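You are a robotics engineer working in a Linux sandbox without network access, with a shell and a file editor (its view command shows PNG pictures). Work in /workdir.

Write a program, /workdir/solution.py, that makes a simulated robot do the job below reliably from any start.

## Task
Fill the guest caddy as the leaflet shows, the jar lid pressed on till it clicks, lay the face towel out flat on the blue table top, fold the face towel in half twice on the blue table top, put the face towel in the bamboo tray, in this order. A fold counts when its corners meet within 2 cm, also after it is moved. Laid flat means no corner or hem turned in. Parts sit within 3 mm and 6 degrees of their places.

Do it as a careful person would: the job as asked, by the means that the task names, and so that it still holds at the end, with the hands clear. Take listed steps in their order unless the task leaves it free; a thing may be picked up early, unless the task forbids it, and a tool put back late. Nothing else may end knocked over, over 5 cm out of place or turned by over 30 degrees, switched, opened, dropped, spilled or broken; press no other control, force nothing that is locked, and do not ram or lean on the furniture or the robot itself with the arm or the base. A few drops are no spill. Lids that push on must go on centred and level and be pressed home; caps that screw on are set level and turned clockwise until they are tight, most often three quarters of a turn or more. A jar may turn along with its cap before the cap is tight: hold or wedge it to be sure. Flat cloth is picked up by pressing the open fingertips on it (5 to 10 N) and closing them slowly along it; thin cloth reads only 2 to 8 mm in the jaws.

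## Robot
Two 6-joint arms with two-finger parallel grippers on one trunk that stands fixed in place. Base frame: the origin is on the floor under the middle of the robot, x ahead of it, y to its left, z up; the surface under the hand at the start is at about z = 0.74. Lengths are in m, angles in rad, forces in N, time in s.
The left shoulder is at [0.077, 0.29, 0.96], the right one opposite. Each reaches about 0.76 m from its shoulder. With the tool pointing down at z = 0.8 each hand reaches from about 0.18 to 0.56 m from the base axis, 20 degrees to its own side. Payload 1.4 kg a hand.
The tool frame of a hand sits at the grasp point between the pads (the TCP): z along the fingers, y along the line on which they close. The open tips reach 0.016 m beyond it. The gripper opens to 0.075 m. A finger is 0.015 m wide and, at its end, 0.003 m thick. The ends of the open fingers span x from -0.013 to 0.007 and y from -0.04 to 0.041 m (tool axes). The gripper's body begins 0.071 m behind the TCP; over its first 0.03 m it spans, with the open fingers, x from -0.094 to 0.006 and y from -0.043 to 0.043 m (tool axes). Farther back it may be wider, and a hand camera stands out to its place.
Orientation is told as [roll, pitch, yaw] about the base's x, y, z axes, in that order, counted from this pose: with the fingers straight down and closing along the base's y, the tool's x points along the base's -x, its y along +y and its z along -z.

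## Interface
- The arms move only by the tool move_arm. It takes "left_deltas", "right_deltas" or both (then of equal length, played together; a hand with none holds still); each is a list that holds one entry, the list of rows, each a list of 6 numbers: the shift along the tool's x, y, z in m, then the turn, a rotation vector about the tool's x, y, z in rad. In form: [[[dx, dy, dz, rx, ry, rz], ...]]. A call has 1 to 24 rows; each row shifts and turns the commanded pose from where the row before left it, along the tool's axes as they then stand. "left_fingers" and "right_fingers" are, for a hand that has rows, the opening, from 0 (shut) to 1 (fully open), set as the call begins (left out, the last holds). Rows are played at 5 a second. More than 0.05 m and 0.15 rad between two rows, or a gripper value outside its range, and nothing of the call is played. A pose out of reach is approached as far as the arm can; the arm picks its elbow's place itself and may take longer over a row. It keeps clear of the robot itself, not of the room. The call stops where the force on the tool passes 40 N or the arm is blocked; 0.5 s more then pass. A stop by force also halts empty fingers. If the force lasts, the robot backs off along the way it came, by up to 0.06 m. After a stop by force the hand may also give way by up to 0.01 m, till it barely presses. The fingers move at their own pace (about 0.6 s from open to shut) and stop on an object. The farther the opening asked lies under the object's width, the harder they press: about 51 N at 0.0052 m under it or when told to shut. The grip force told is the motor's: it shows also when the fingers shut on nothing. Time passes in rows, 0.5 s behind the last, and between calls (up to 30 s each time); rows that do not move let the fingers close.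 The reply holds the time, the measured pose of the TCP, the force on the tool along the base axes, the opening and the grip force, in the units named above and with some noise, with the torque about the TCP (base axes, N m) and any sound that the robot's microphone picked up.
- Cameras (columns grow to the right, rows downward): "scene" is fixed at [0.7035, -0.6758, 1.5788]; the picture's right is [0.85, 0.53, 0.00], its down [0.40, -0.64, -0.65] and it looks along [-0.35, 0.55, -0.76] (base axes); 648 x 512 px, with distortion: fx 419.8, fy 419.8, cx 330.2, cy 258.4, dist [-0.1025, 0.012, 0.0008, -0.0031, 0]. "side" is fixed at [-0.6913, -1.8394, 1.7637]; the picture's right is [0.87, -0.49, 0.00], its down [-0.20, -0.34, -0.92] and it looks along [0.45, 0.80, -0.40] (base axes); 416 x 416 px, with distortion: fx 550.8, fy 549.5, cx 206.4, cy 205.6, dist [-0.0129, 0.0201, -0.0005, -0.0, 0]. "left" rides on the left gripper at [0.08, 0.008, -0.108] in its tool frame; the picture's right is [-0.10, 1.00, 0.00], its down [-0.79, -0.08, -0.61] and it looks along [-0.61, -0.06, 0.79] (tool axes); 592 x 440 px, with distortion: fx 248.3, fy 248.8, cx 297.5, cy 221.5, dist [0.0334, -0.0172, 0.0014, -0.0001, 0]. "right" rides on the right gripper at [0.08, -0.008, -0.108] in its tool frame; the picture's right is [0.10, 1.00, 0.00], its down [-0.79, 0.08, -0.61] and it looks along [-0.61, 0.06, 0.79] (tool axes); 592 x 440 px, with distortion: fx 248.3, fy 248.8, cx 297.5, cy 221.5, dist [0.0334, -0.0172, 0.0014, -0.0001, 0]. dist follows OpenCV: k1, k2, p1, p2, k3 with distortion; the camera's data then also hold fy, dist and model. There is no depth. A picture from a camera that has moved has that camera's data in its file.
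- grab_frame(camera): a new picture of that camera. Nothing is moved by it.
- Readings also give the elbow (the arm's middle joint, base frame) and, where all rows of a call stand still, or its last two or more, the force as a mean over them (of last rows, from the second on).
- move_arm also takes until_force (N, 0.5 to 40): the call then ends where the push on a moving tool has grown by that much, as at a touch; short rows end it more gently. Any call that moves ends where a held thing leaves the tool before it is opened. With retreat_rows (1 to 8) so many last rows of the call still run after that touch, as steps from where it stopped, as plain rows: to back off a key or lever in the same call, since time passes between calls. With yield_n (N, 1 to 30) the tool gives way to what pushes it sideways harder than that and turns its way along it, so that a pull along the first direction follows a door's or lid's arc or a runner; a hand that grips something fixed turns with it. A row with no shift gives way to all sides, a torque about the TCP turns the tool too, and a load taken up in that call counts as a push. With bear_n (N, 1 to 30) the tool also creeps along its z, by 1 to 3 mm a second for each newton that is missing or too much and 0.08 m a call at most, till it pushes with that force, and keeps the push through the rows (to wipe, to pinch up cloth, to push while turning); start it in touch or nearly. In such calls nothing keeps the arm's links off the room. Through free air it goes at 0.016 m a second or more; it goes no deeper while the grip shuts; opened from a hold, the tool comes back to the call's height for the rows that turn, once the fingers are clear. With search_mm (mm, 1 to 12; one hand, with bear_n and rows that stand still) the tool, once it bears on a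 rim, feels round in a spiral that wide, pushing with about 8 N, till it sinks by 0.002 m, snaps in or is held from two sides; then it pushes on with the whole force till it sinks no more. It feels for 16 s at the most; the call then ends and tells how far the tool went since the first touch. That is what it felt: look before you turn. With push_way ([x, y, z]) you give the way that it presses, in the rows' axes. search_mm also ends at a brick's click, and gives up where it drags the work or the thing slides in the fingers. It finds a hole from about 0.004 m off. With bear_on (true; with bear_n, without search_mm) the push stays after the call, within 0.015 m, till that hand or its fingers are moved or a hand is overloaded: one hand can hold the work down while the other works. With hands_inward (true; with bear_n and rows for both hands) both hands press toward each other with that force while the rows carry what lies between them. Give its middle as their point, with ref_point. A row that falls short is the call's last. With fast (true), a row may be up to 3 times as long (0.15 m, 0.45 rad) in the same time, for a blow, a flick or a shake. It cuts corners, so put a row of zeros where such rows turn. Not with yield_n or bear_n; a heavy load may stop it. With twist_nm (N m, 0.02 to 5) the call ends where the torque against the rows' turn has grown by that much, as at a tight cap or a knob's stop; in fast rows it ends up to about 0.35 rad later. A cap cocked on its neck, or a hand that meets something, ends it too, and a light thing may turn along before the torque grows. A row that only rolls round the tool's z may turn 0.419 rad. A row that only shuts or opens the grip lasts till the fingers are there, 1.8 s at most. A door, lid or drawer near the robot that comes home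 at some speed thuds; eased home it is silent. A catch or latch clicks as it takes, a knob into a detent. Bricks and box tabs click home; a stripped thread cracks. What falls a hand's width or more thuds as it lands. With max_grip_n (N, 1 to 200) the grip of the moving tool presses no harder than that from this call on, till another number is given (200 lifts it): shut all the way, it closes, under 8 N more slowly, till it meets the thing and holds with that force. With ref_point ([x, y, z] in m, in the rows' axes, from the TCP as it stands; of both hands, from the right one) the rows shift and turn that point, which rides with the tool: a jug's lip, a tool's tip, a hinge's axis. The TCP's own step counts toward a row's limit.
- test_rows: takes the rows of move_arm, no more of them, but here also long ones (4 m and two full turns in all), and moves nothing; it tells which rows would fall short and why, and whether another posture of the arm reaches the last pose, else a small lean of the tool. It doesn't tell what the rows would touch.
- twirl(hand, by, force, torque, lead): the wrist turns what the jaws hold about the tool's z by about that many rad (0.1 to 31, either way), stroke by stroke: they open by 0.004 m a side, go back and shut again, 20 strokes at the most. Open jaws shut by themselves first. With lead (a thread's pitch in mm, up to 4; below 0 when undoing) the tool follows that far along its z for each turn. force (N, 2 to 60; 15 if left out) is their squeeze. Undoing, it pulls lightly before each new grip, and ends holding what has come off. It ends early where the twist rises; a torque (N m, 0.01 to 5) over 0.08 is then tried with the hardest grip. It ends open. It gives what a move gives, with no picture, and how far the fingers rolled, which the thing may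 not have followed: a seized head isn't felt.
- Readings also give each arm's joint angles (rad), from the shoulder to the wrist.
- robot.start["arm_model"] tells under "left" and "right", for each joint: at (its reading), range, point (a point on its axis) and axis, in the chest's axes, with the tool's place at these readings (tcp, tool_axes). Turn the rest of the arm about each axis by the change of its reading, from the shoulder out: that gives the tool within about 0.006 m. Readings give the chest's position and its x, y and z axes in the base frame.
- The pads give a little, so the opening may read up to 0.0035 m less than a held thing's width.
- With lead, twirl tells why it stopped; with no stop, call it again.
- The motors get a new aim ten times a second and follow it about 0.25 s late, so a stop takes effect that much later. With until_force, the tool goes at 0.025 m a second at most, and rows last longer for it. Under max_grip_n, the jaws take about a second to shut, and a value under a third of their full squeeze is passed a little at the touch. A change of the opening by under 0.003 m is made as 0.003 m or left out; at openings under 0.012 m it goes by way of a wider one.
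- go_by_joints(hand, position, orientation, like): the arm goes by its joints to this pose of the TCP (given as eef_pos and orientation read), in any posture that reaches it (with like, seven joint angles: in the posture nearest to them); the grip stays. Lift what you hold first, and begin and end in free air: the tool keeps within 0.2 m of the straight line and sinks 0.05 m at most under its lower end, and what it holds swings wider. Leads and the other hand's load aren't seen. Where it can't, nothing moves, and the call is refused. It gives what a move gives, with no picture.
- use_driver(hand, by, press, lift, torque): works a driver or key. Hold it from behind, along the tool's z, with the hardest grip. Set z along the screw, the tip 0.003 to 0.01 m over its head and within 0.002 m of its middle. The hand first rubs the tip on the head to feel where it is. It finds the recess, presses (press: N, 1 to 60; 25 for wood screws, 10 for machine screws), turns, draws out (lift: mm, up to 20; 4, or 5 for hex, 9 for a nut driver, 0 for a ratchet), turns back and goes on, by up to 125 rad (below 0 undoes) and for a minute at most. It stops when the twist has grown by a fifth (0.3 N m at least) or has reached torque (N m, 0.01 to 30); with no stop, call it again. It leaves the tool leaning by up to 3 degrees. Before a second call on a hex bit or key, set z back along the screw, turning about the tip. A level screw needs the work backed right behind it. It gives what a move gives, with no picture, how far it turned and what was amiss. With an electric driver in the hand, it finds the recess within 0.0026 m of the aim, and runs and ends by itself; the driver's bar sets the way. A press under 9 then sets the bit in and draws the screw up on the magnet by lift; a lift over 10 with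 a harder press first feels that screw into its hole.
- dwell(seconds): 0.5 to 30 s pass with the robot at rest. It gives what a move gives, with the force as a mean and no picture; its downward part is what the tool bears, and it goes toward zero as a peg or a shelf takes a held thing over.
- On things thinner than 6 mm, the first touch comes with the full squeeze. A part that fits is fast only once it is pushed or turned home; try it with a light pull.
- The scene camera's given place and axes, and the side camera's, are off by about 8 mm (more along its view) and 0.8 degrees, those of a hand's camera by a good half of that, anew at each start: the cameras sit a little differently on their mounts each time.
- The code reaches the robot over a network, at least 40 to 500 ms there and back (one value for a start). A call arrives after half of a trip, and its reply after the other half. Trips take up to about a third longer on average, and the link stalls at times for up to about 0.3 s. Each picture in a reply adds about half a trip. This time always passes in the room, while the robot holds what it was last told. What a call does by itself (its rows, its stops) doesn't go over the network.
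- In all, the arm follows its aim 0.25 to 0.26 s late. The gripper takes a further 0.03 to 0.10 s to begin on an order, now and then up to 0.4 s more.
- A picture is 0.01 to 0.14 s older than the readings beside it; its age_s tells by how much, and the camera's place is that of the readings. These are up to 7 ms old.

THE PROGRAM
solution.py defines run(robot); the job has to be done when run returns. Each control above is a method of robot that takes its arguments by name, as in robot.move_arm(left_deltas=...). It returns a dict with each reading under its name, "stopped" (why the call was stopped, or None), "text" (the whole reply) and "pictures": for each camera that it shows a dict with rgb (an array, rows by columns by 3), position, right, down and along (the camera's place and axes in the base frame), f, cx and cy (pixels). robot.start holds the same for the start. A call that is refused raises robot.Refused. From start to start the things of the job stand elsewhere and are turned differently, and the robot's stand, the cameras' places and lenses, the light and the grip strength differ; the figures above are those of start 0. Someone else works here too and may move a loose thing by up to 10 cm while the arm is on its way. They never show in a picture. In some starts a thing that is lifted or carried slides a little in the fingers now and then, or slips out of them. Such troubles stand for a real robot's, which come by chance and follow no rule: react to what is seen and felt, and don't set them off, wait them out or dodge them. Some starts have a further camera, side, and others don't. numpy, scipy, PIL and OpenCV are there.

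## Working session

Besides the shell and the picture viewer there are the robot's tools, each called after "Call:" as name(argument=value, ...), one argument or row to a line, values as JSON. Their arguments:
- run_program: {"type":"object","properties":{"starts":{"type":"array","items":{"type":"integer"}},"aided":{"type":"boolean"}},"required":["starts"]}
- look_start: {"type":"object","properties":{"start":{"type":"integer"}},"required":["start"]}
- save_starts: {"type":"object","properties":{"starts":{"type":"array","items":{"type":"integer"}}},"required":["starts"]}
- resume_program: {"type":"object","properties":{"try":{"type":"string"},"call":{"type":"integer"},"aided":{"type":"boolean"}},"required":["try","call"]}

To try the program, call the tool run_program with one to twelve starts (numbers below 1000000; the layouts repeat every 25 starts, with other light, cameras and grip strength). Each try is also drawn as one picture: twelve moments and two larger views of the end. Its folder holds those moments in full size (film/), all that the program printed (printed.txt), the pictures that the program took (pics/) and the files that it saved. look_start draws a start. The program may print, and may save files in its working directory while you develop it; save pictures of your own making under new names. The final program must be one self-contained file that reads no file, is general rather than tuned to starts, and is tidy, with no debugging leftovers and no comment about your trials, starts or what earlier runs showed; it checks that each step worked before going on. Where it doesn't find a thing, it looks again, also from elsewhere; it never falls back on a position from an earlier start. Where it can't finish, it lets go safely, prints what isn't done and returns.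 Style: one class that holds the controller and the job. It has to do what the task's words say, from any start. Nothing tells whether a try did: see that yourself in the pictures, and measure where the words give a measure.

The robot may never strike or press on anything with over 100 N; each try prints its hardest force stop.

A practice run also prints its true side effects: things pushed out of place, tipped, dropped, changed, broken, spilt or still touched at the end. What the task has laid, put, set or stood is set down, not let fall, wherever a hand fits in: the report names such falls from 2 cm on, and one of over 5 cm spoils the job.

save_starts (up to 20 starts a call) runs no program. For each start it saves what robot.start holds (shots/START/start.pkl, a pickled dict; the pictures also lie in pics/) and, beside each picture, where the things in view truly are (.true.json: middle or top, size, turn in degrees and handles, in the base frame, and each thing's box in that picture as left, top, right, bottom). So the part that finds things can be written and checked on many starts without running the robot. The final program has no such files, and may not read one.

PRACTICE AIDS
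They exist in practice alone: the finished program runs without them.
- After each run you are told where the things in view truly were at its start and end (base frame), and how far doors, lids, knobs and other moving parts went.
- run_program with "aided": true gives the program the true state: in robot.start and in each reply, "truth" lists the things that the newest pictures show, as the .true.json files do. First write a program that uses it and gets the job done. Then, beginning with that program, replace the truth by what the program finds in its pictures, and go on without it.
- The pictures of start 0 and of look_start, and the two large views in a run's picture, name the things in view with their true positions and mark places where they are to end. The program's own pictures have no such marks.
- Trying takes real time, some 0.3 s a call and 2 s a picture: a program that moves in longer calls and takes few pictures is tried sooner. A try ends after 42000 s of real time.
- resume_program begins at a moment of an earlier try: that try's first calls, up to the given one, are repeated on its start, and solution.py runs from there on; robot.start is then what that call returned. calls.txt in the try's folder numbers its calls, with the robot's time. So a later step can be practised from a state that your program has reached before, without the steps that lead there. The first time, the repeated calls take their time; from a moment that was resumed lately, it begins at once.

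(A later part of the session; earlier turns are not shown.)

```bash
cd /workdir/dev; cat t_top.py; cat pics.py; cat rs2.py; cat x31r.py; cat last.sh; ls -la *.pkl; df -h /workdir | tail -1
```

```text
# t_top.py half cols RUN_start:call ... : top views from the hand pictures just before a call (raw, nearest view wins) with true corners
from lib import *
half,cols=float(sys.argv[1]),int(sys.argv[2]); ims=[];labs=[];C={}
for a in sys.argv[3:]:
    r,n=a.split(':')[:2]; n=int(n); r=r.replace('_','_start')
    if r not in C: C[r]=run_log(r),states(r)
    D,S=C[r]; ks=[k for k in sorted(S) if k<=n][-int((a.split(':')+[2])[2]):]; views=[]
    for k in ks:
        J=job_at(D,S,k)
        views.append(J.look(D['calls'][k-1][1]['camera']))
    t=next(filter(None,(towel_truth(D['calls'][k][2]) for k in range(ks[-1]-1,len(D['calls'])))))
    c=np.array(t['own_corners']); m=(c.max(0)+c.min(0))/2; cl=cloth_outline(views)
    g=np.moveaxis(np.mgrid[m[0]+half:m[0]-half:-.001,m[1]+half:m[1]-half:-.001],0,-1); g=np.dstack([g,np.full(g.shape[:2],.744)])
    tot=0;w=1e-9
    for v in views:
        px=project(v,g); sh=1-cv2.dilate(v.own,np.ones((7,7),np.uint8)).astype(np.float32); sh[:2]=sh[-2:]=sh[:,:2]=sh[:,-2:]=0
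        tr=(sample(sh,px)/norm(g-v.place)**30*1e-12)[...,None]; tot=tot+tr*sample(v.rgb,px); w=w+tr
    o=np.ascontiguousarray(np.clip(tot/w,0,255).astype(np.uint8)[...,::-1]); px=lambda p:((m[:2]+half-np.array(p)[...,:2])*1000)[...,::-1]
    for i,p in enumerate(c): dots(o,px(p),1,(0,0,255),2); cv2.putText(o,str(i),tuple((px(p)+4).astype(int).tolist()),0,.5,(0,0,255),1)
    if cl is not None and os.environ.get("OL"):
        dots(o,px(cl.points[::3]),1,(0,160,0),0)
        for k in cloth_corners(cl): dots(o,px(k.xy),1,(255,0,0),2)
    ims.append(o); labs.append(a+' %.2f'%t['lies_open'])
montage(ims,cols,'view/a.png',1.0,None,labs)
# usage: pics.py run cols scale crop(x0,y0,x1,y1 or -) call numbers (my own count) or run:number
from lib import *
r,cols,sc,crop=sys.argv[1:5]; crop=None if crop=='-' else [int(x) for x in crop.split(',')]
ims=[];labs=[];C={}
for n in sys.argv[5:]:
    rr,n=(n.split(':') if ':' in n else (r,n))
    if rr not in C: C[rr]=run_log(rr)['calls']
    n=int(n); n=n-1 if n>0 else n
    for c,p in C[rr][n][2]['pictures'].items(): ims.append(bgr(p)); labs.append(f'{rr} {n+1} {c}')
montage(ims,int(cols),'view/a.png',float(sc),crop,labs)
# rs.py RUN CALL exp.py 'VAR=...' : builds solution.py that goes on from the state saved just before look CALL+1
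from lib import *
import base64,zlib,os
r,n,exp=sys.argv[1:4]; n=int(n); D=pickle.load(open(next(f for f in [f'/workdir/runs/{r}/log.pkl']+sorted(glob.glob('/workdir/runs/*_start'+r.split('start')[1]+'/log.pkl'))[::-1] if os.path.exists(f)),'rb')); S=states(r)
st=pickle.loads(S[n+1]); st['arms']=D.get('arms') or GuestCaddyJob(Fake(D['start'])).arms
src=''.join(open(f).read() for f in sorted(glob.glob('/workdir/src/*.py'))+['/workdir/dev/'+x for x in ('harness.py','spy.py','xw.py')])
src+=f'''
import base64, zlib
{sys.argv[4] if len(sys.argv)>4 else ''}
def resumed(robot):
    J = GuestCaddyJob.__new__(GuestCaddyJob); vars(J).update(pickle.loads(zlib.decompress(base64.b64decode({base64.b64encode(zlib.compress(pickle.dumps(st)))!r}))))
    J.robot = robot; _T[1] = {n}; robot.calls += [('none', {{}}, {{}})] * {n}; EXTRA.update(arms=J.arms); return J
'''+open('/workdir/dev/'+exp).read()
compile(src,'x','exec'); open('/workdir/solution.py','w').write(src)
AX = np.eye(2); ORD = [None]
def stack(J, tag):
    c = tw(J)
    if ORD[0] is None: ORD[0] = np.argsort(c[:, 2]); ORD.append(c[ORD[0][0], :2])
    e = (c[ORD[0], :2] - ORD[1]) @ AX.T
    log('%-8s w%2d f' % (tag, im(norm(e[:, None] - e).max())), im(e[:, 0]), 'o', im(e[:, 1]), 'z', im(c[ORD[0], 2] - TABLE), 'tip', im((J.tip('right')[:2] - ORD[1]) @ AX.T), im(J.tip('right')[2] - TABLE)); return c
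SHOTS = []
def shot(J):
    SHOTS.append(J.robot.grab_frame(camera='right')['pictures']['right']['rgb'])
    cv2.imwrite('shots.png', np.vstack([np.hstack([s[60:360, 150:450, ::-1][::-1, ::-1] for s in (SHOTS + [SHOTS[0] * 0] * 4)[i:i + 4]]) for i in range(0, len(SHOTS), 4)]))
def jog(J, left, which, more, floor=TABLE, opening=0.0, force=2.0, pitch=None):
    "which: 1 pushes along left (o), 0 towards the robot (f)"
    h = 'right'; ahead = -turned_left(left); c = tw(J)[:, :2]
    way, aside, half = (left, ahead, 0.0045 + opening / 2) if which else (-ahead, left, 0.007)
    mid = ((c @ aside).max() + (c @ aside).min()) / 2 + (-0.003 if which else 0.003)
    first, last = (c @ way).min() - half - 0.006, (c @ way).max() - half + more
    yaw = heading(left) - np.pi / 2
    spot = Record(attitude=next([yaw, p, 0.0] for p in sorted(PITCHES, key=abs) if J.reaches(h, *[tip_at(at(mid * aside + last * way, floor + z), tool_axes(yaw, p)) for z in (0, 0.05)], opening=0.01)))
    poses = [tip_at(at(mid * aside + far * way, floor + 0.001), tool_axes(*spot.attitude)) for far in (first, last)]
    J.travel({h: raised(poses[0], 0.045)}, opening); J.settle(h, raised(poses[0], 0.012), 0.0015, 2)
    J.move({h: [poses[0]]}, step=0.008, press=force, rest=1); stack(J, 'down')
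    q = J.angles(h)
    for _ in range(2):
        p, axes = J.pose(h); want = inverse(J.true_arm(h), at(poses[1][0][:2], p[2]), axes, J.angles(h))[0]
        if norm(p[:2] - poses[1][0][:2]) < 0.002: break
        before, after = J.lead(h, [J.angles(h), want]); change = want - J.angles(h) + 0.7 * (after - before)
        n = int(norm(p[:2] - poses[1][0][:2]) / 0.006) + 1
        J.play({h: [J.aims[h] + share * change for share in [*np.arange(1, n + 1) / n, 1, 1]]})
    stack(J, 'pushed'); shot(J)
    p, axes = J.pose(h)
    J.move({h: [(p - at(0.008 * way, -0.004), axes), (p - at(0.012 * way, -0.05), axes)]}, step=0.01, rest=2); stack(J, 'free%d' % which); shot(J)
def main(robot):
    J = resumed(robot); STEP[:] = 'x', 0
    cloth = cloth_outline([J.look('right')], QUARTER.level); q = quadrangle(cloth).corners
    AX[1] = left = leftwards(q); AX[0] = -turned_left(AX[1]); stack(J, 'start')
    exec(DO, globals(), dict(J=J, q=q, left=left))
run = tapped(main)
#!/bin/bash
cd /workdir; date +%T; d=$(ls -dt runs/* | head -1); echo $d; grep -vE 'settle|grip|near right' $d/log.txt | sed 's/, /,/g' | grep -vE "^  " | cut -c1-150
-rw-r--r-- 1 agent agent  5971210 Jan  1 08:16 looks_052.pkl
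-rw-r--r-- 1 agent agent 16364397 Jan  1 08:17 looks_053.pkl
-rw-r--r-- 1 agent agent 11233852 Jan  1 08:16 looks_054.pkl
-rw-r--r-- 1 agent agent 16360570 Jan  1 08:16 looks_055.pkl
-rw-r--r-- 1 agent agent  3128374 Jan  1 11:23 qc_052.pkl
-rw-r--r-- 1 agent agent 12512580 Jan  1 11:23 qc_053.pkl
-rw-r--r-- 1 agent agent 17726003 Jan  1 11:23 qc_055.pkl
/dev/vda        252G   14G   68G  17% /
```

```bash
cd /workdir; cat src/50_core.py | sed -n 1,219p
```

```text
# ---------------------------------------------------------------------------- the controller

# What the filter holds.  For each arm: the lasting and the passing errors of its joint readings,
# the turn and shift of its camera on the mount, and the shift of the whole arm.  Then x, y and
# yaw of the caddy and of the tray.
LASTING = {"left": np.arange(0, 6), "right": np.arange(21, 27)}
PASSING = {"left": np.arange(6, 12), "right": np.arange(27, 33)}
MOUNT = {"left": np.arange(12, 18), "right": np.arange(33, 39)}
SHIFT = {"left": np.arange(18, 21), "right": np.arange(39, 42)}
LANDMARK = {"caddy": np.arange(42, 45), "tray": np.arange(45, 48)}
PASSING_SPREAD = np.array([0.0015, 0.002, 0.002, 0.002, 0.002, 0.003])

STIFFNESS = np.array([80.0, 80.0, 80.0, 40.0, 10.0, 10.0])   # of the joints, N m per rad
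LAG = np.array([0.004, 0.016, 0.009, 0.01, 0.007, 0.007])    # of a joint behind its aim, rad

# Where the hands look from at first: x, y, yaw and pitch.
LOOKOUTS = {
    "left": [(0.38, 0.26, 0.0, 0.25), (0.37, 0.42, 1.2, 0.0), (0.36, 0.2, -1.1, 0.0),
             (0.27, 0.44, 0.1, 0.0)],
    "right": [(0.29, -0.36, 0.0, 0.05), (0.39, -0.42, -0.9, 0.0), (0.38, -0.34, 0.9, 0.0),
              (0.39, -0.08, 0.8, 0.25)]}
PITCHES = (0.0, 0.15, 0.3, 0.45, 0.6, 0.7, -0.2, -0.4, -0.6)


class GuestCaddyJob:
    """The robot's controller, and the job in terms of it."""

    def __init__(self, robot):
        self.robot, self.reading = robot, robot.start
        chest = np.array(robot.start["chest position"])
        self.arms = {hand: chain(robot.start["arm_model"][hand], chest) for hand in HANDS}
        self.aims = {hand: self.angles(hand) for hand in HANDS}
        self.adrift = set()
        self.sag, self.lag = dict.fromkeys(HANDS, np.zeros(6)), dict.fromkeys(HANDS, LAG)
        self.last_seen = dict(self.aims)
        self.mean, self.spread = np.zeros(48), np.zeros((48, 48))
        self.cameras, self.table = {}, {}
        for hand in HANDS:
            self.reset(LASTING[hand], [0.02, 0.02, 0.025, 0.05, 0.05, 0.05])
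            self.reset(SHIFT[hand], [0.003] * 3)
            # Straight ahead of the shoulder the readings put the TCP within millimetres, so the
            # two errors largely cancel there.
            arm = self.arms[hand]
            ahead = reach(arm, at(arm.points[0] + [0.34, 0.0, 0.0], TABLE + 0.06), DOWN)[0]
            tcp, _, *joints = forward(arm, ahead)
            tie = np.eye(len(self.mean))
            tie[np.ix_(SHIFT[hand], LASTING[hand])] = -jacobian(tcp, *joints)[3:]
            self.spread = tie @ self.spread @ tie.T
            self.reset(PASSING[hand], PASSING_SPREAD)
            self.reset(MOUNT[hand], [0.008] * 3 + [0.005] * 3)
            view = make_view(robot.start["pictures"][hand])
            p, axes = self.read_pose(hand)
            self.cameras[hand] = ((view.place - p) @ axes, view.axes @ axes)
            self.table[hand] = np.array([130.0, 145.0, 160.0])
        self.fingers_seen = set()
        self.things, self.held = {}, {}
        self.seated, self.shifted, self.heard = [], [], []
        self.table_front = self.leaflet = self.heap = None
        self.had_mishap = False
        self.cloth = np.empty((0, 2))
        self.tried = []   # where the towel was taken and let go since it was last shaken out

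    # ------------------------------------------------------------------------ where the arms are

    def read_pose(self, hand):
        turn = Rotation.from_euler("xyz", self.reading[hand + "_orientation"])
        return np.array(self.reading[hand + "_eef_pos"]), turn.as_matrix() @ DOWN

    def angles(self, hand, pose=None):
        """The joint angles that go with a pose as it is read, by default the present one."""
        arm = self.arms[hand]
        near = np.array(self.reading[hand + "_joint angles"])[arm.used]
        return inverse(arm, *(pose or self.read_pose(hand)), near, margin=-0.1)[0]

    def true_arm(self, hand):
        """The chain that turns the angles read into the true pose."""
        arm, shift = self.arms[hand], self.mean[SHIFT[hand]]
        zero = arm.zero - self.mean[LASTING[hand]] - self.mean[PASSING[hand]]
        return Record(**{**vars(arm), "zero": zero, "points": arm.points + shift,
                         "tcp": arm.tcp + shift})

    def pose(self, hand):
        """The TCP and the tool's axes as they truly are."""
        return forward(self.true_arm(hand), self.angles(hand))[:2]

    def reset(self, entries, spread, mean=0.0):
        self.spread[entries, :] = self.spread[:, entries] = 0.0
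        self.spread[entries, entries] = np.square(spread)
        self.mean[entries] = mean

    def learn(self, slope, before, fit):
        """Takes a fit into the filter; before is the covariance that the fit began with."""
        gain = self.spread @ slope.T @ np.linalg.inv(before)
        self.mean += gain @ fit.twist
        self.spread -= gain @ (before - fit.spread) @ gain.T
        self.spread = (self.spread + self.spread.T) / 2
        for name, entries in LANDMARK.items():
            if name in self.things:
                x, y, yaw = self.mean[entries]
                self.things[name] = Record(p=np.array([x, y, TABLE]), axes=yawed(yaw))
        self.things.update({name: self.seat(name) for name in self.seated})

    def place_camera(self, view):
        """Gives a hand's view the place that its camera truly had, as far as that is known."""
        view.tcp, view.tool, *view.joints = forward(self.true_arm(view.hand), view.angles)
        (place, axes), mount = self.cameras[view.hand], self.mean[MOUNT[view.hand]]
        view.place = view.tcp + view.tool @ (place + mount[3:])
        view.axes = axes @ rot(mount[:3]).T @ view.tool.T

    def view_slope(self, view, p, rides=False):
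        """How the filter's entries turn and shift a thing at p in the view."""
        slope, hand = np.zeros((6, len(self.mean))), view.hand
        slope[:3, MOUNT[hand][:3]] = slope[3:, MOUNT[hand][3:]] = -view.tool
        slope[3:, MOUNT[hand][:3]] = skew(p - view.place) @ view.tool
        if not rides:
            slope[:, LASTING[hand]] = slope[:, PASSING[hand]] = -jacobian(p, *view.joints)
            slope[3:, SHIFT[hand]] = -np.eye(3)
        return slope

    # ------------------------------------------------------------------------ looking

    def picture(self, hand):
        """A picture from a hand at rest; the best of a few where they come overexposed."""
        views, (place, axes) = [], self.cameras[hand]
        for _ in range(4):
            view = make_view(self.robot.grab_frame(camera=hand)["pictures"][hand])
            tool = view.axes.T @ axes
            view.hand, view.angles = hand, self.angles(hand, (view.place - tool @ place, tool))
            if np.abs(view.angles - self.angles(hand)).max() > 0.015:
                self.reading, views = self.robot.dwell(seconds=0.7), []
                continue
            views.append(view)
            if glare(view) < 0.12:
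                break
        return min(views or [view], key=glare)

    def look(self, hand):
        """A new picture from a hand, with all that it tells of the arm's errors taken in."""
        view = self.picture(hand)
        kept = np.exp(-np.abs(view.angles - self.last_seen[hand]).max() / 0.3)
        entries = PASSING[hand]
        self.mean[entries] *= kept
        self.spread[entries, :] *= kept
        self.spread[:, entries] *= kept
        self.spread[entries, entries] += (1.05 - kept ** 2) * PASSING_SPREAD ** 2
        self.last_seen[hand] = view.angles
        self.place_camera(view)
        balance(view, self.table[hand])
        view.own = hand_mask(view, self.reading[hand + "_opening"])
        colour = table_colour(view)
        self.table[hand] = self.table[hand] if colour is None else colour
        balance(view, self.table[hand])
        if hand not in self.fingers_seen and self.reading[hand + "_opening"] > 0.074:
            self.see_fingers(view)
        view.own = hand_mask(view, self.reading[hand + "_opening"])
        view.landmarks = [name for name in LANDMARK if self.see_landmark(view, name)]
        return view

    def see_fingers(self, view):
        slope = self.view_slope(view, view.tcp, rides=True)
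        before = slope @ self.spread @ slope.T + np.diag([0.004] * 3 + [0.0005] * 3) ** 2
        fit = fit_fingers(view, view.tcp, view.tool, before)
        if fit.share > 0.8:
            self.learn(slope, before, fit)
            self.place_camera(view)
            self.fingers_seen.add(view.hand)

    def covered(self, view, *but):
        """Mask of what hides other things in the view: the robot and the parts."""
        things = [(name, thing.p, thing.axes) for name, thing in self.things.items()
                  if name in SEATS and name not in but and name not in self.held]
        for name, grip in self.held.items():
            if name not in but and grip.hand == view.hand:
                things.append((name, view.tcp + view.tool @ grip.p, view.tool @ grip.axes))
        return hidden_by(view, things)

    def see_landmark(self, view, name):
        """Fits the caddy or the tray where it is known to be; failing that, wherever it shows."""
        hidden, entries = self.covered(view), LANDMARK[name]
        mask = colour_mask(view, SHAPES[name].colours)
        if name in self.things:
            thing = self.things[name]
            shown = overlap(view, name, mask, hidden, thing.p, thing.axes)[1]
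            if shown < 0.12:
                return False
            self.spread[entries, entries] += np.square([0.0002, 0.0002, 0.001])
            found = locate(view, name, [self.mean[entries]], hidden)
            if any(self.fit_landmark(view, name, hidden, start) for start in (found, thing) if start):
                return True
            if shown < 0.3:
                return False
        found = locate(view, name, blob_seeds(view, name, hidden, on_table), hidden)
        if found is None or found.score < 0.45:
            return False
        saved = self.mean.copy(), self.spread.copy(), dict(self.things)
        yaw = wrap(heading(found.axes[:, 0]), min(SHAPES[name].period, np.pi))
        for half_turn in (0.0, np.pi)[:1 + (name == "caddy")]:
            found.axes = yawed(yaw + half_turn)
            self.reset(entries, [0.1, 0.1, 0.3], [*found.p[:2], yaw + half_turn])
            self.things[name] = found
            if self.fit_landmark(view, name, hidden, found, least=130):
                return True
        self.mean, self.spread, self.things = saved
        return False

    def fit_landmark(self, view, name, hidden, start, least=50):
        thing = self.things[name]
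        slope = self.view_slope(view, thing.p)
        slope[[3, 4, 2], LANDMARK[name]] = 1.0
        before = slope @ self.spread @ slope.T + np.diag([0.001] * 3 + [0.0002] * 3) ** 2
        fit = fit_thing(view, name, thing.p, thing.axes, before, hidden, start)
        surprise = fit.twist @ np.linalg.solve(before, fit.twist)
        if fit.share < 0.6 or fit.count < least or surprise > 60:
            return False
        self.learn(slope, before, fit)
        self.place_camera(view)
        return True
```

```bash
cd /workdir/dev; cat lib.py | head -70; ls -t *.py | head -20; grep -c GAP ../runs/07[3-9]*/log.txt ../runs/080*/log.txt | grep -v ':0' | wc -l; grep -h GAP ../runs/07[3-9]*/log.txt | head -5; grep -l top_corner *.py
```

```text
import glob,sys,pickle,json,os,time
sys.path.insert(0,'/workdir/dev')
open('/tmp/all.py','w').write(''.join(open(_f).read() for _f in sorted(glob.glob('/workdir/src/*.py'))))
exec(compile(open('/tmp/all.py').read(),'/tmp/all.py','exec'))
from cam import load, truth
from montage import montage
np.set_printoptions(precision=2,suppress=True,linewidth=200)
NAMES={'soap dish':'dish','guest soap':'soap','balm jar':'jar','jar lid':'lid','lotion bottle':'bottle','tooth mug':'mug','guest caddy':'caddy','bamboo tray':'tray','leaflet':'leaflet'}
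def rpy(o): return Rotation.from_euler('xyz',o).as_matrix()@DOWN
def bgr(v): return np.ascontiguousarray(np.clip(v['rgb'] if isinstance(v,dict) else v.rgb,0,255).astype(np.uint8)[...,::-1])
def true_pose(t):
    return np.array([t['centre'][0],t['centre'][1],t['foot_top_z'][0]]),yawed(np.radians(t['yaw']+90))
def big(v,s=3): return cv2.resize(bgr(v),None,fx=s,fy=s,interpolation=cv2.INTER_CUBIC)
def dots(o,uv,s=3,col=(0,0,255),r=1):
    for a in np.reshape(uv,(-1,2)):
        if np.abs(a).max()<5000: cv2.circle(o,tuple(((a+0.5)*s-0.5).round().astype(int).tolist()),r,col,-1)

def log(*a): print(*a)
def run_log(r):
    D=pickle.load(open(glob.glob(f'/workdir/runs/{r}/log.pkl')[0],'rb'))
    for n,kw,rr in D['calls']:
        for p in (rr.get('pictures') or {}).values(): p['rgb']=cv2.imdecode(p['rgb'],1)
    return D
class Fake:
    def __init__(s,start): s.start=start
    def grab_frame(s,camera): return s.r
    def dwell(s,seconds): return s.reading
def replay(r,upto=None):
    "yields (call number, job, view, reply) for each hand picture"
    D=run_log(r); rb=Fake(D['start']); J=GuestCaddyJob(rb)
    for i,(n,kw,rr) in enumerate(D['calls'][:upto]):
        if n=='grab_frame':
            if kw['camera'] in HANDS: rb.r=rr; yield i+1,J,J.look(kw['camera']),rr
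        elif 'left_eef_pos' in rr: J.reading=rr
def top(views,c,half=0.25,z=0.744,s=1000):
    g=np.moveaxis(np.mgrid[c[0]+half:c[0]-half:-1/s,c[1]+half:c[1]-half:-1/s],0,-1)
    ims=[sample(v.rgb,project(v,np.dstack([g,np.full(g.shape[:2],z)]))) for v in views]
    o=np.ascontiguousarray(np.max(ims,0).astype(np.uint8)[...,::-1])
    return o,(lambda p:((np.array(c[:2])+half-np.array(p)[...,:2])*s)[...,::-1])
def towel_truth(rr): return next((t for t in rr.get('truth') or [] if t['name']=='face towel'),None)
def draw_cloth(views,cl,t=None,half=0.22):
    o,px=top(views,cl.middle,half)
    dots(o,px(cl.points[cl.seen][::4]),1,(0,255,0),0); dots(o,px(cl.points[~cl.seen][::4]),1,(0,0,255),1)
    for c in cloth_corners(cl):
        cv2.line(o,tuple(px(c.xy).astype(int).tolist()),tuple(px(c.xy+.03*c.inward).astype(int).tolist()),(255,0,0),2); cv2.putText(o,'%.1f'%c.doubt,tuple((px(c.xy-.01*c.inward)+[-20,0]).astype(int).tolist()),0,.4,(120,0,0),1)
    H=sorted(hems(cl),key=lambda h:h.doubt)[:2]
    for k,h in enumerate(H):
        a,b=[px(e.xy).astype(int) for e in h.ends]; cv2.line(o,tuple(a.tolist()),tuple(b.tolist()),(255,0,255),2-k); cv2.putText(o,'%.1f'%h.doubt,tuple(((a+b)//2).tolist()),0,.5,(0,0,0),2)
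    if t:
        for i,c in enumerate(t['own_corners']): dots(o,px(c),1,(0,0,255),3); cv2.putText(o,str(i),tuple((px(c)+4).astype(int).tolist()),0,.5,(0,0,255),1)
    return o
def layout(s):
    T={}
    for k in (s%25+25,s%25):
        if k<40: T.update(truth(k))
    return T
class Replayer:
    "feeds a run's logged replies to the present code, whatever it asks; stops at the first call of another kind"
    Refused=RuntimeError
    def __init__(s,r): s.D=run_log(r); s.start=s.D['start']; s.i=0
def states(r):
    return pickle.load(open(f'/workdir/runs/{r}/states.pkl','rb'))
def job_at(D,S,k):
    "the job as it was just before grab_frame call k, with a robot that returns that picture"
    J=GuestCaddyJob.__new__(GuestCaddyJob); vars(J).update(pickle.loads(S[k])); J.robot=Fake(D['start']); J.robot.r=D['calls'][k-1][2]; J.robot.reading=J.reading
    if 'arms' not in D: D['arms']=GuestCaddyJob(J.robot).arms
    J.arms=D['arms']; vars(J).setdefault('sag',dict.fromkeys(HANDS,np.zeros(6))); vars(J).setdefault('had_mishap',False); vars(J).setdefault('shifted',[]); vars(J).setdefault('lag',dict.fromkeys(HANDS,LAG)); return J
def restore(r,call,D=None):
    D=D or run_log(r); J=job_at(D,states(r),call)
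    return J,D['calls'][call-1][1]['camera'],J.robot.r
x33.py
g10.py
g9.py
t_d32.py
x32.py
x31r.py
g8.py
x30.py
t_d30.py
g7.py
g6.py
g5.py
g4.py
x27.py
g3.py
t_dry.py
xw.py
x29r.py
g2.py
x28r.py
22
[96 171] GAP [-1, 21]
[122 203] GAP [-6, -31]
[153 246] GAP [-4, -23]
[105 192] GAP [-3, 15]
[133 229] GAP [-5, 9]
e3x.py
t_dry.py
x26.py
```

```bash
cd /workdir/dev; cat > mk_gap.py <<'EOF'
# gathers the near views of the folded towel: gap_RUN.pkl
from lib import *
import re,ast
for run in sys.argv[1:]:
    out=[]
    for d in sorted(glob.glob(f'/workdir/runs/{run}_start*')):
        L=open(d+'/log.txt').read().split('\n')
        if not any('] GAP' in l for l in L): continue
        r=d.split('/')[-1]; D=run_log(r); S=states(r); quad=near=None; step=''; far=None
        for l in L:
            if m:=re.match(r'\[(\d+) \d+\] see_towel .*?(\[\[.*?\]\]) sides',l): quad=np.array(ast.literal_eval(m[2]))/1000; far=max(k for k in S if k<=int(m[1]))
            if m:=re.match(r'\[(\d+) \d+\] near right (\[.*?\])',l): near=np.array(ast.literal_eval(m[2]))/1000
            if m:=re.match(r'\[(\d+) \d+\] (\w+)\.end',l): step=m[2]
            if m:=re.match(r'\[(\d+) \d+\] GAP',l):
                n=int(m[1]); k=max(k for k in S if k<=n); vs=[]
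                for kk in (k,far):
                    J=job_at(D,S,kk); v=J.look(D['calls'][kk-1][1]['camera'])
                    vs.append(Record(**{a:(b.astype(np.float16) if isinstance(b,np.ndarray) and b.ndim>=2 and b.shape[0]>100 and b.dtype.kind=='f' else b) for a,b in vars(v).items()}))
                t=next(filter(None,(towel_truth(D['calls'][i][2]) for i in range(k-1,len(D['calls'])))))
                out.append(dict(id=f'{r[:3]}_{r.split("start")[1]}:{n}',view=vs[0],far=vs[1],c=np.array(t['own_corners']),quad=quad,near=near,step=step))
        del D
    pickle.dump(out,open(f'gap_{run}.pkl','wb')); print(run,len(out))
EOF
grep -c GAP ../runs/0[67]*/log.txt | grep -v ':0' | cut -d_ -f1 | uniq -c; time python mk_gap.py 075 080; grep -n "def make_view" -A32 ../src/30_vision.py
```

```text
      1 ../runs/065
      1 ../runs/068
      1 ../runs/069
      1 ../runs/072
      1 ../runs/073
      1 ../runs/074
      8 ../runs/075
075 19
080 41
5:def make_view(picture):
6-    """A picture with its lens and its camera's place; axes holds right, down and along as rows."""
7-    axes = np.array([picture["right"], picture["down"], picture["along"]], float)
8-    matrix = np.array([[picture["f"], 0.0, picture["cx"]],
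9-                       [0.0, picture.get("fy", picture["f"]), picture["cy"]], [0.0, 0.0, 1.0]])
10-    return Record(rgb=np.asarray(picture["rgb"], np.float32), matrix=matrix,
11-                  dist=np.array(picture.get("dist", np.zeros(5)), float),
12-                  place=np.array(picture["position"], float), axes=rot(rotvec(axes)), masks={})
13-
14-
15-def project(view, points):
16-    local = (points - view.place) @ view.axes.T
17-    depth = np.maximum(local[..., 2], norm(local[..., :2]) / 8 + 1e-6)
18-    x, y = local[..., 0] / depth, local[..., 1] / depth
19-    k1, k2, p1, p2, k3 = view.dist
20-    r2 = np.minimum(x * x + y * y, 2.6)
21-    radial = 1 + r2 * (k1 + r2 * (k2 + r2 * k3))
22-    xy = np.stack([x * radial + 2 * p1 * x * y + p2 * (r2 + 2 * x * x),
23-                   y * radial + 2 * p2 * x * y + p1 * (r2 + 2 * y * y)], -1)
24-    return xy * np.diag(view.matrix)[:2] + view.matrix[:2, 2]
25-
26-
27-def on_plane(view, pixels, z):
28-    """Where the rays through the pixels meet the level z."""
29-    xy = cv2.undistortPoints(np.array(pixels, float).reshape(-1, 1, 2), view.matrix, view.dist)
30-    rays = np.column_stack([xy[:, 0], np.ones(len(xy))]) @ view.axes
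31-    return view.place + rays * ((z - view.place[2]) / np.minimum(rays[:, 2:], -1e-3))
32-
33-
34-def sample(image, pixels, outside=0.0):
35-    """The image at the given places, an array of shape (n, 2) or (n, m, 2)."""
36-    pixels = np.asarray(pixels, np.float32)
37-    grid = pixels.reshape(len(pixels), -1, 2)
real	0m28.016s
user	0m26.168s
sys	0m1.858s
```

```bash
cd /workdir/dev; cat > t_gap.py <<'EOF'
# t_gap.py step first count : crops of the near views round the free corner, with the true corners (bottom red, green, blue, top magenta)
from lib import *
def data(*runs):
    out=sum((pickle.load(open(f'/workdir/dev/gap_{r}.pkl','rb')) for r in runs),[])
    for e in out:
        for v in (e['view'],e['far']):
            for a,b in vars(v).items():
                if isinstance(b,np.ndarray) and b.dtype==np.float16: setattr(v,a,b.astype(np.float32))
        c=e['c']; e['w']=1000*norm(c[:,None,:2]-c[:,:2]).max(); e['i']=int(np.argmin(norm(e['quad']-e['near'])))
        e['corner']=corners_of(e['quad'])[e['i']]; e['corner'].xy=e['near']; e['lie']=STORED if e['step']=='tray' else QUARTER
    return out
if __name__=='__main__':
    E=[e for e in data(*sys.argv[4:]) if e['step']==sys.argv[1]][int(sys.argv[2]):][:int(sys.argv[3])]; ims=[];labs=[]
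    for e in E:
        v=e['view']; c=e['c'][np.argsort(e['c'][:,2])]; lie=e['lie']
        xy=square_corner(v,e['corner'],lie.level+.002); e['corner'].xy=xy; t=top_corner(v,e['corner'],lie.level+.009)
        m=project(v,at(xy+.015*e['corner'].inward,lie.level)).astype(int); H=70; s=3
        o=cv2.copyMakeBorder(bgr(v),200,200,200,200,0)[m[1]+200-H:m[1]+200+H,m[0]+200-H:m[0]+200+H]
        o=cv2.resize(o,None,fx=s,fy=s,interpolation=cv2.INTER_CUBIC)
        for p,col in zip(c,((0,0,255),(0,160,0),(255,0,0),(255,0,255))): dots(o,project(v,p)-m+H,s,col,3)
        for p in (at(xy,lie.level+.002),at(t,lie.level+.009)): cv2.drawMarker(o,tuple(((project(v,p)-m+H)*s).astype(int).tolist()),(0,0,0),cv2.MARKER_CROSS,9,1)
        ims.append(o[::-1,::-1].copy()); labs.append('%s w%d g%d'%(e['id'],e['w'],1000*norm(t-xy)))
    montage(ims,4,'view/a.png',1.0,None,labs)
EOF
python t_gap.py tray 0 16 080
```

```text
(no output)
```

View /workdir/dev/view/a.png

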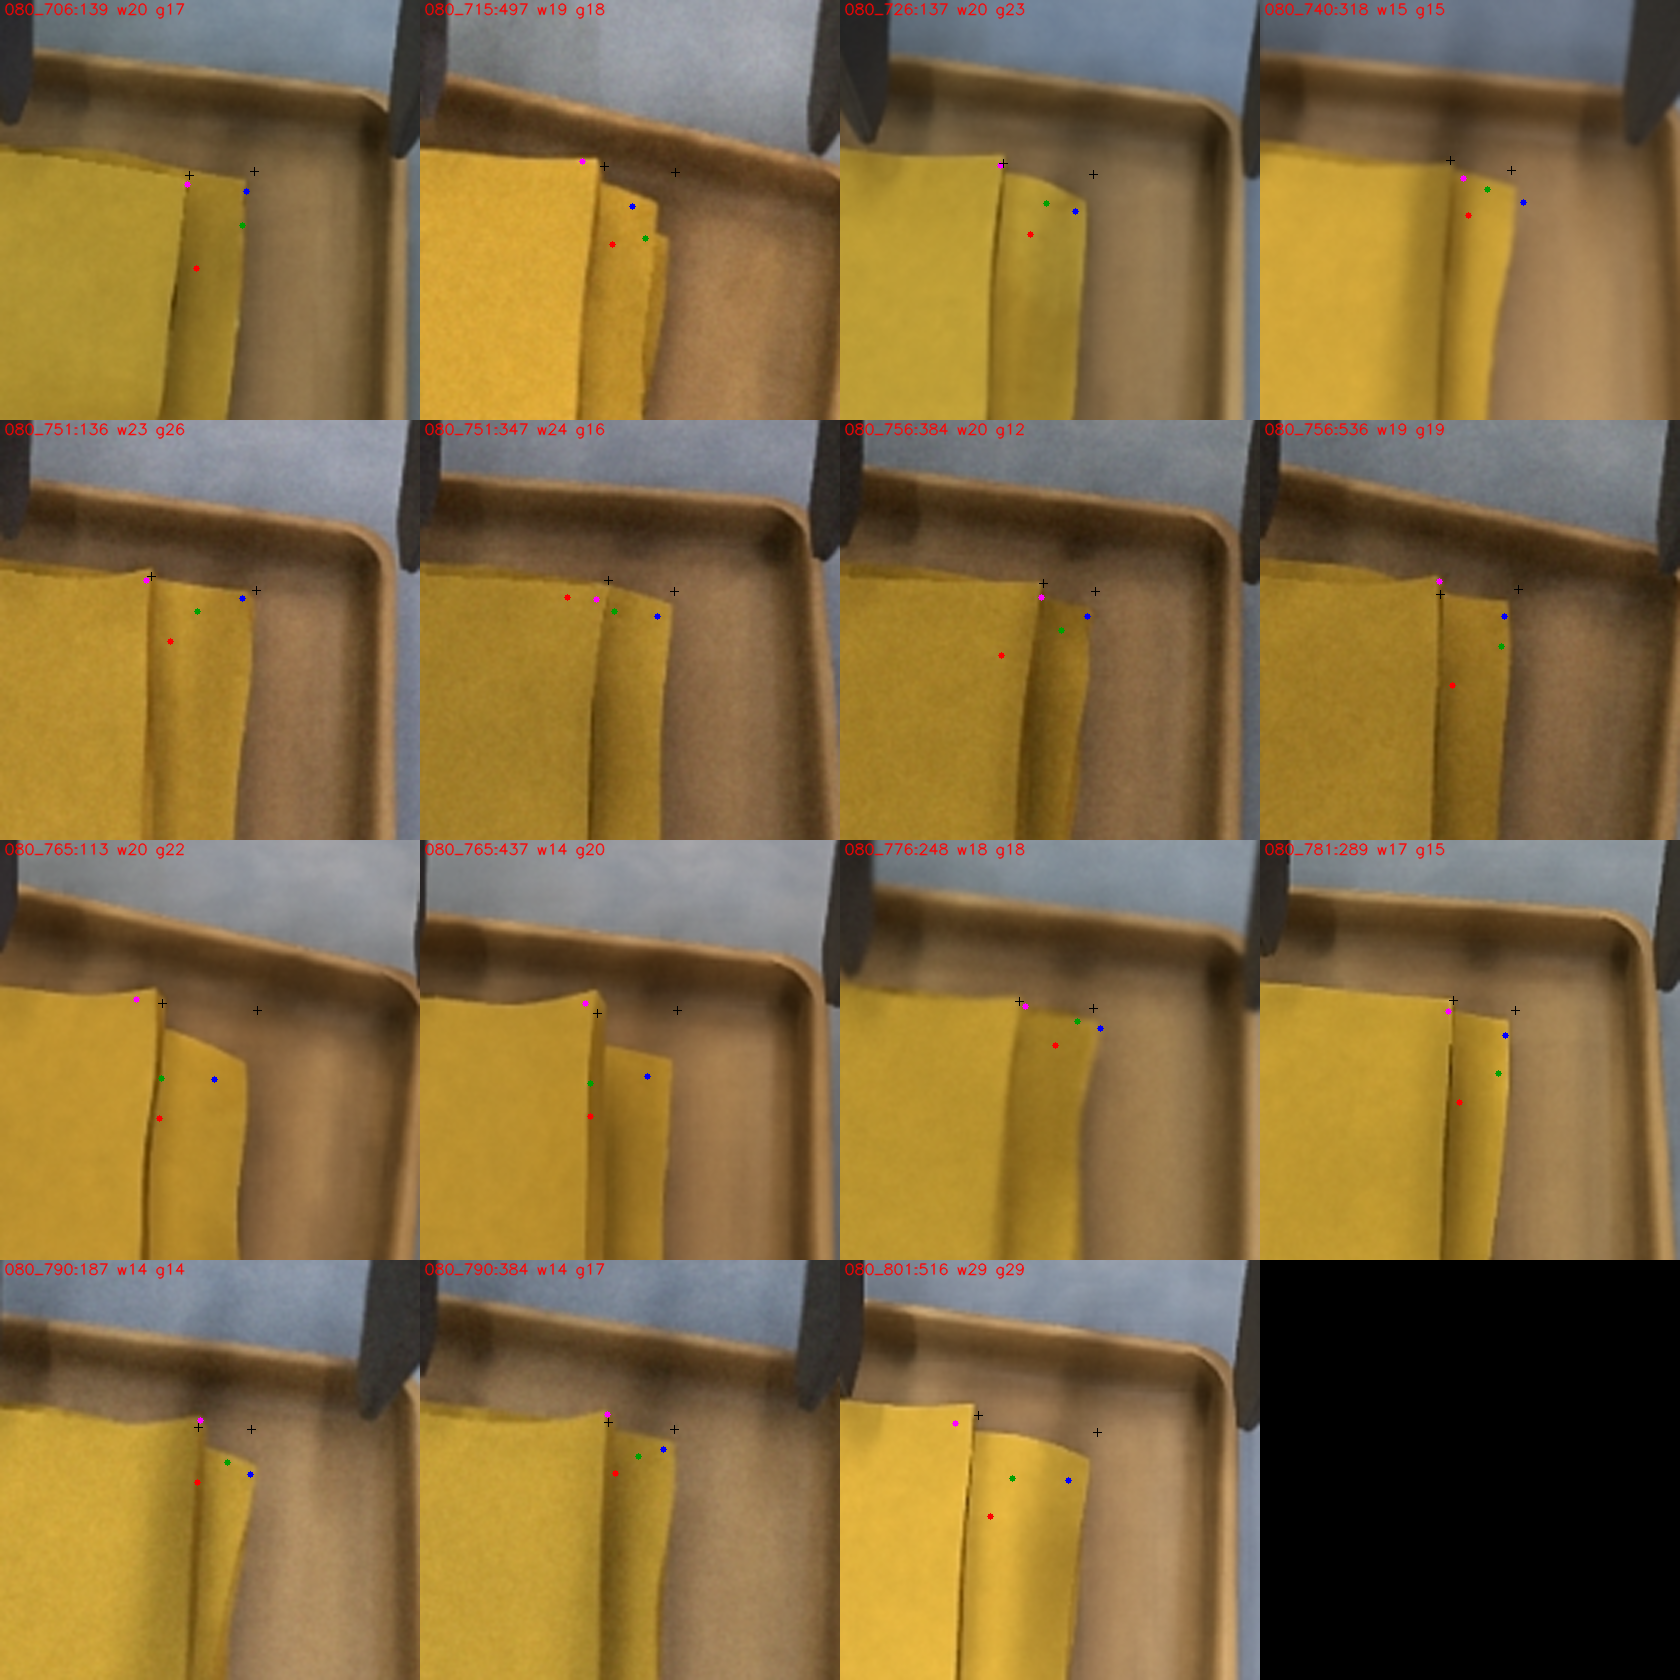

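```bash
cd /workdir/dev; cat > t_gap2.py <<'EOF'
from t_gap import *
E=data('080'); ims=[]
for e in E[:40:5]: ims+= [bgr(e['view'])[::-1,::-1].copy(),bgr(e['far'])[::-1,::-1].copy()]
montage(ims,4,'view/a.png',0.7,None,['']*len(ims))
for e in E[:40:5]:
    for v in (e['view'],e['far']): print(e['step'],((v.place-at(e['quad'].mean(0),TABLE))*1000).round(),v.axes[2],end=' | ')
    print()
EOF
python t_gap2.py; grep -n "def vantage" -A32 ../src/60_find.py
```

```text
f2 [ -9. -85. 183.] [ 0.65  0.23 -0.72] | f2 [-180.  -20.  389.] [ 0.28 -0.4  -0.87] | 
f2 [-20. -88. 172.] [ 0.72  0.26 -0.64] | f2 [ -77. -160.  276.] [-0.14  0.72 -0.68] | 
f2 [-22. -67. 186.] [ 0.61  0.11 -0.78] | f2 [-141.  250.  366.] [ 0.41 -0.79 -0.46] | 
f2 [-28. -79. 163.] [ 0.72  0.25 -0.65] | f2 [-133.  -32.  312.] [ 0.72  0.13 -0.69] | 
tray [-79.  20. 187.] [ 0.07 -0.62 -0.78] | tray [-179.   28.  356.] [ 0.73  0.05 -0.68] | 
f2 [-23. -83. 158.] [ 0.71  0.24 -0.66] | f2 [ -84. -143.  306.] [-0.16  0.71 -0.69] | 
tray [-77.  12. 182.] [ 0.07 -0.61 -0.79] | tray [-170.   15.  359.] [ 0.73  0.05 -0.69] | 
f2 [-22. -82. 176.] [ 0.71  0.31 -0.63] | f2 [-136.  -36.  323.] [ 0.72  0.13 -0.68] | 
```

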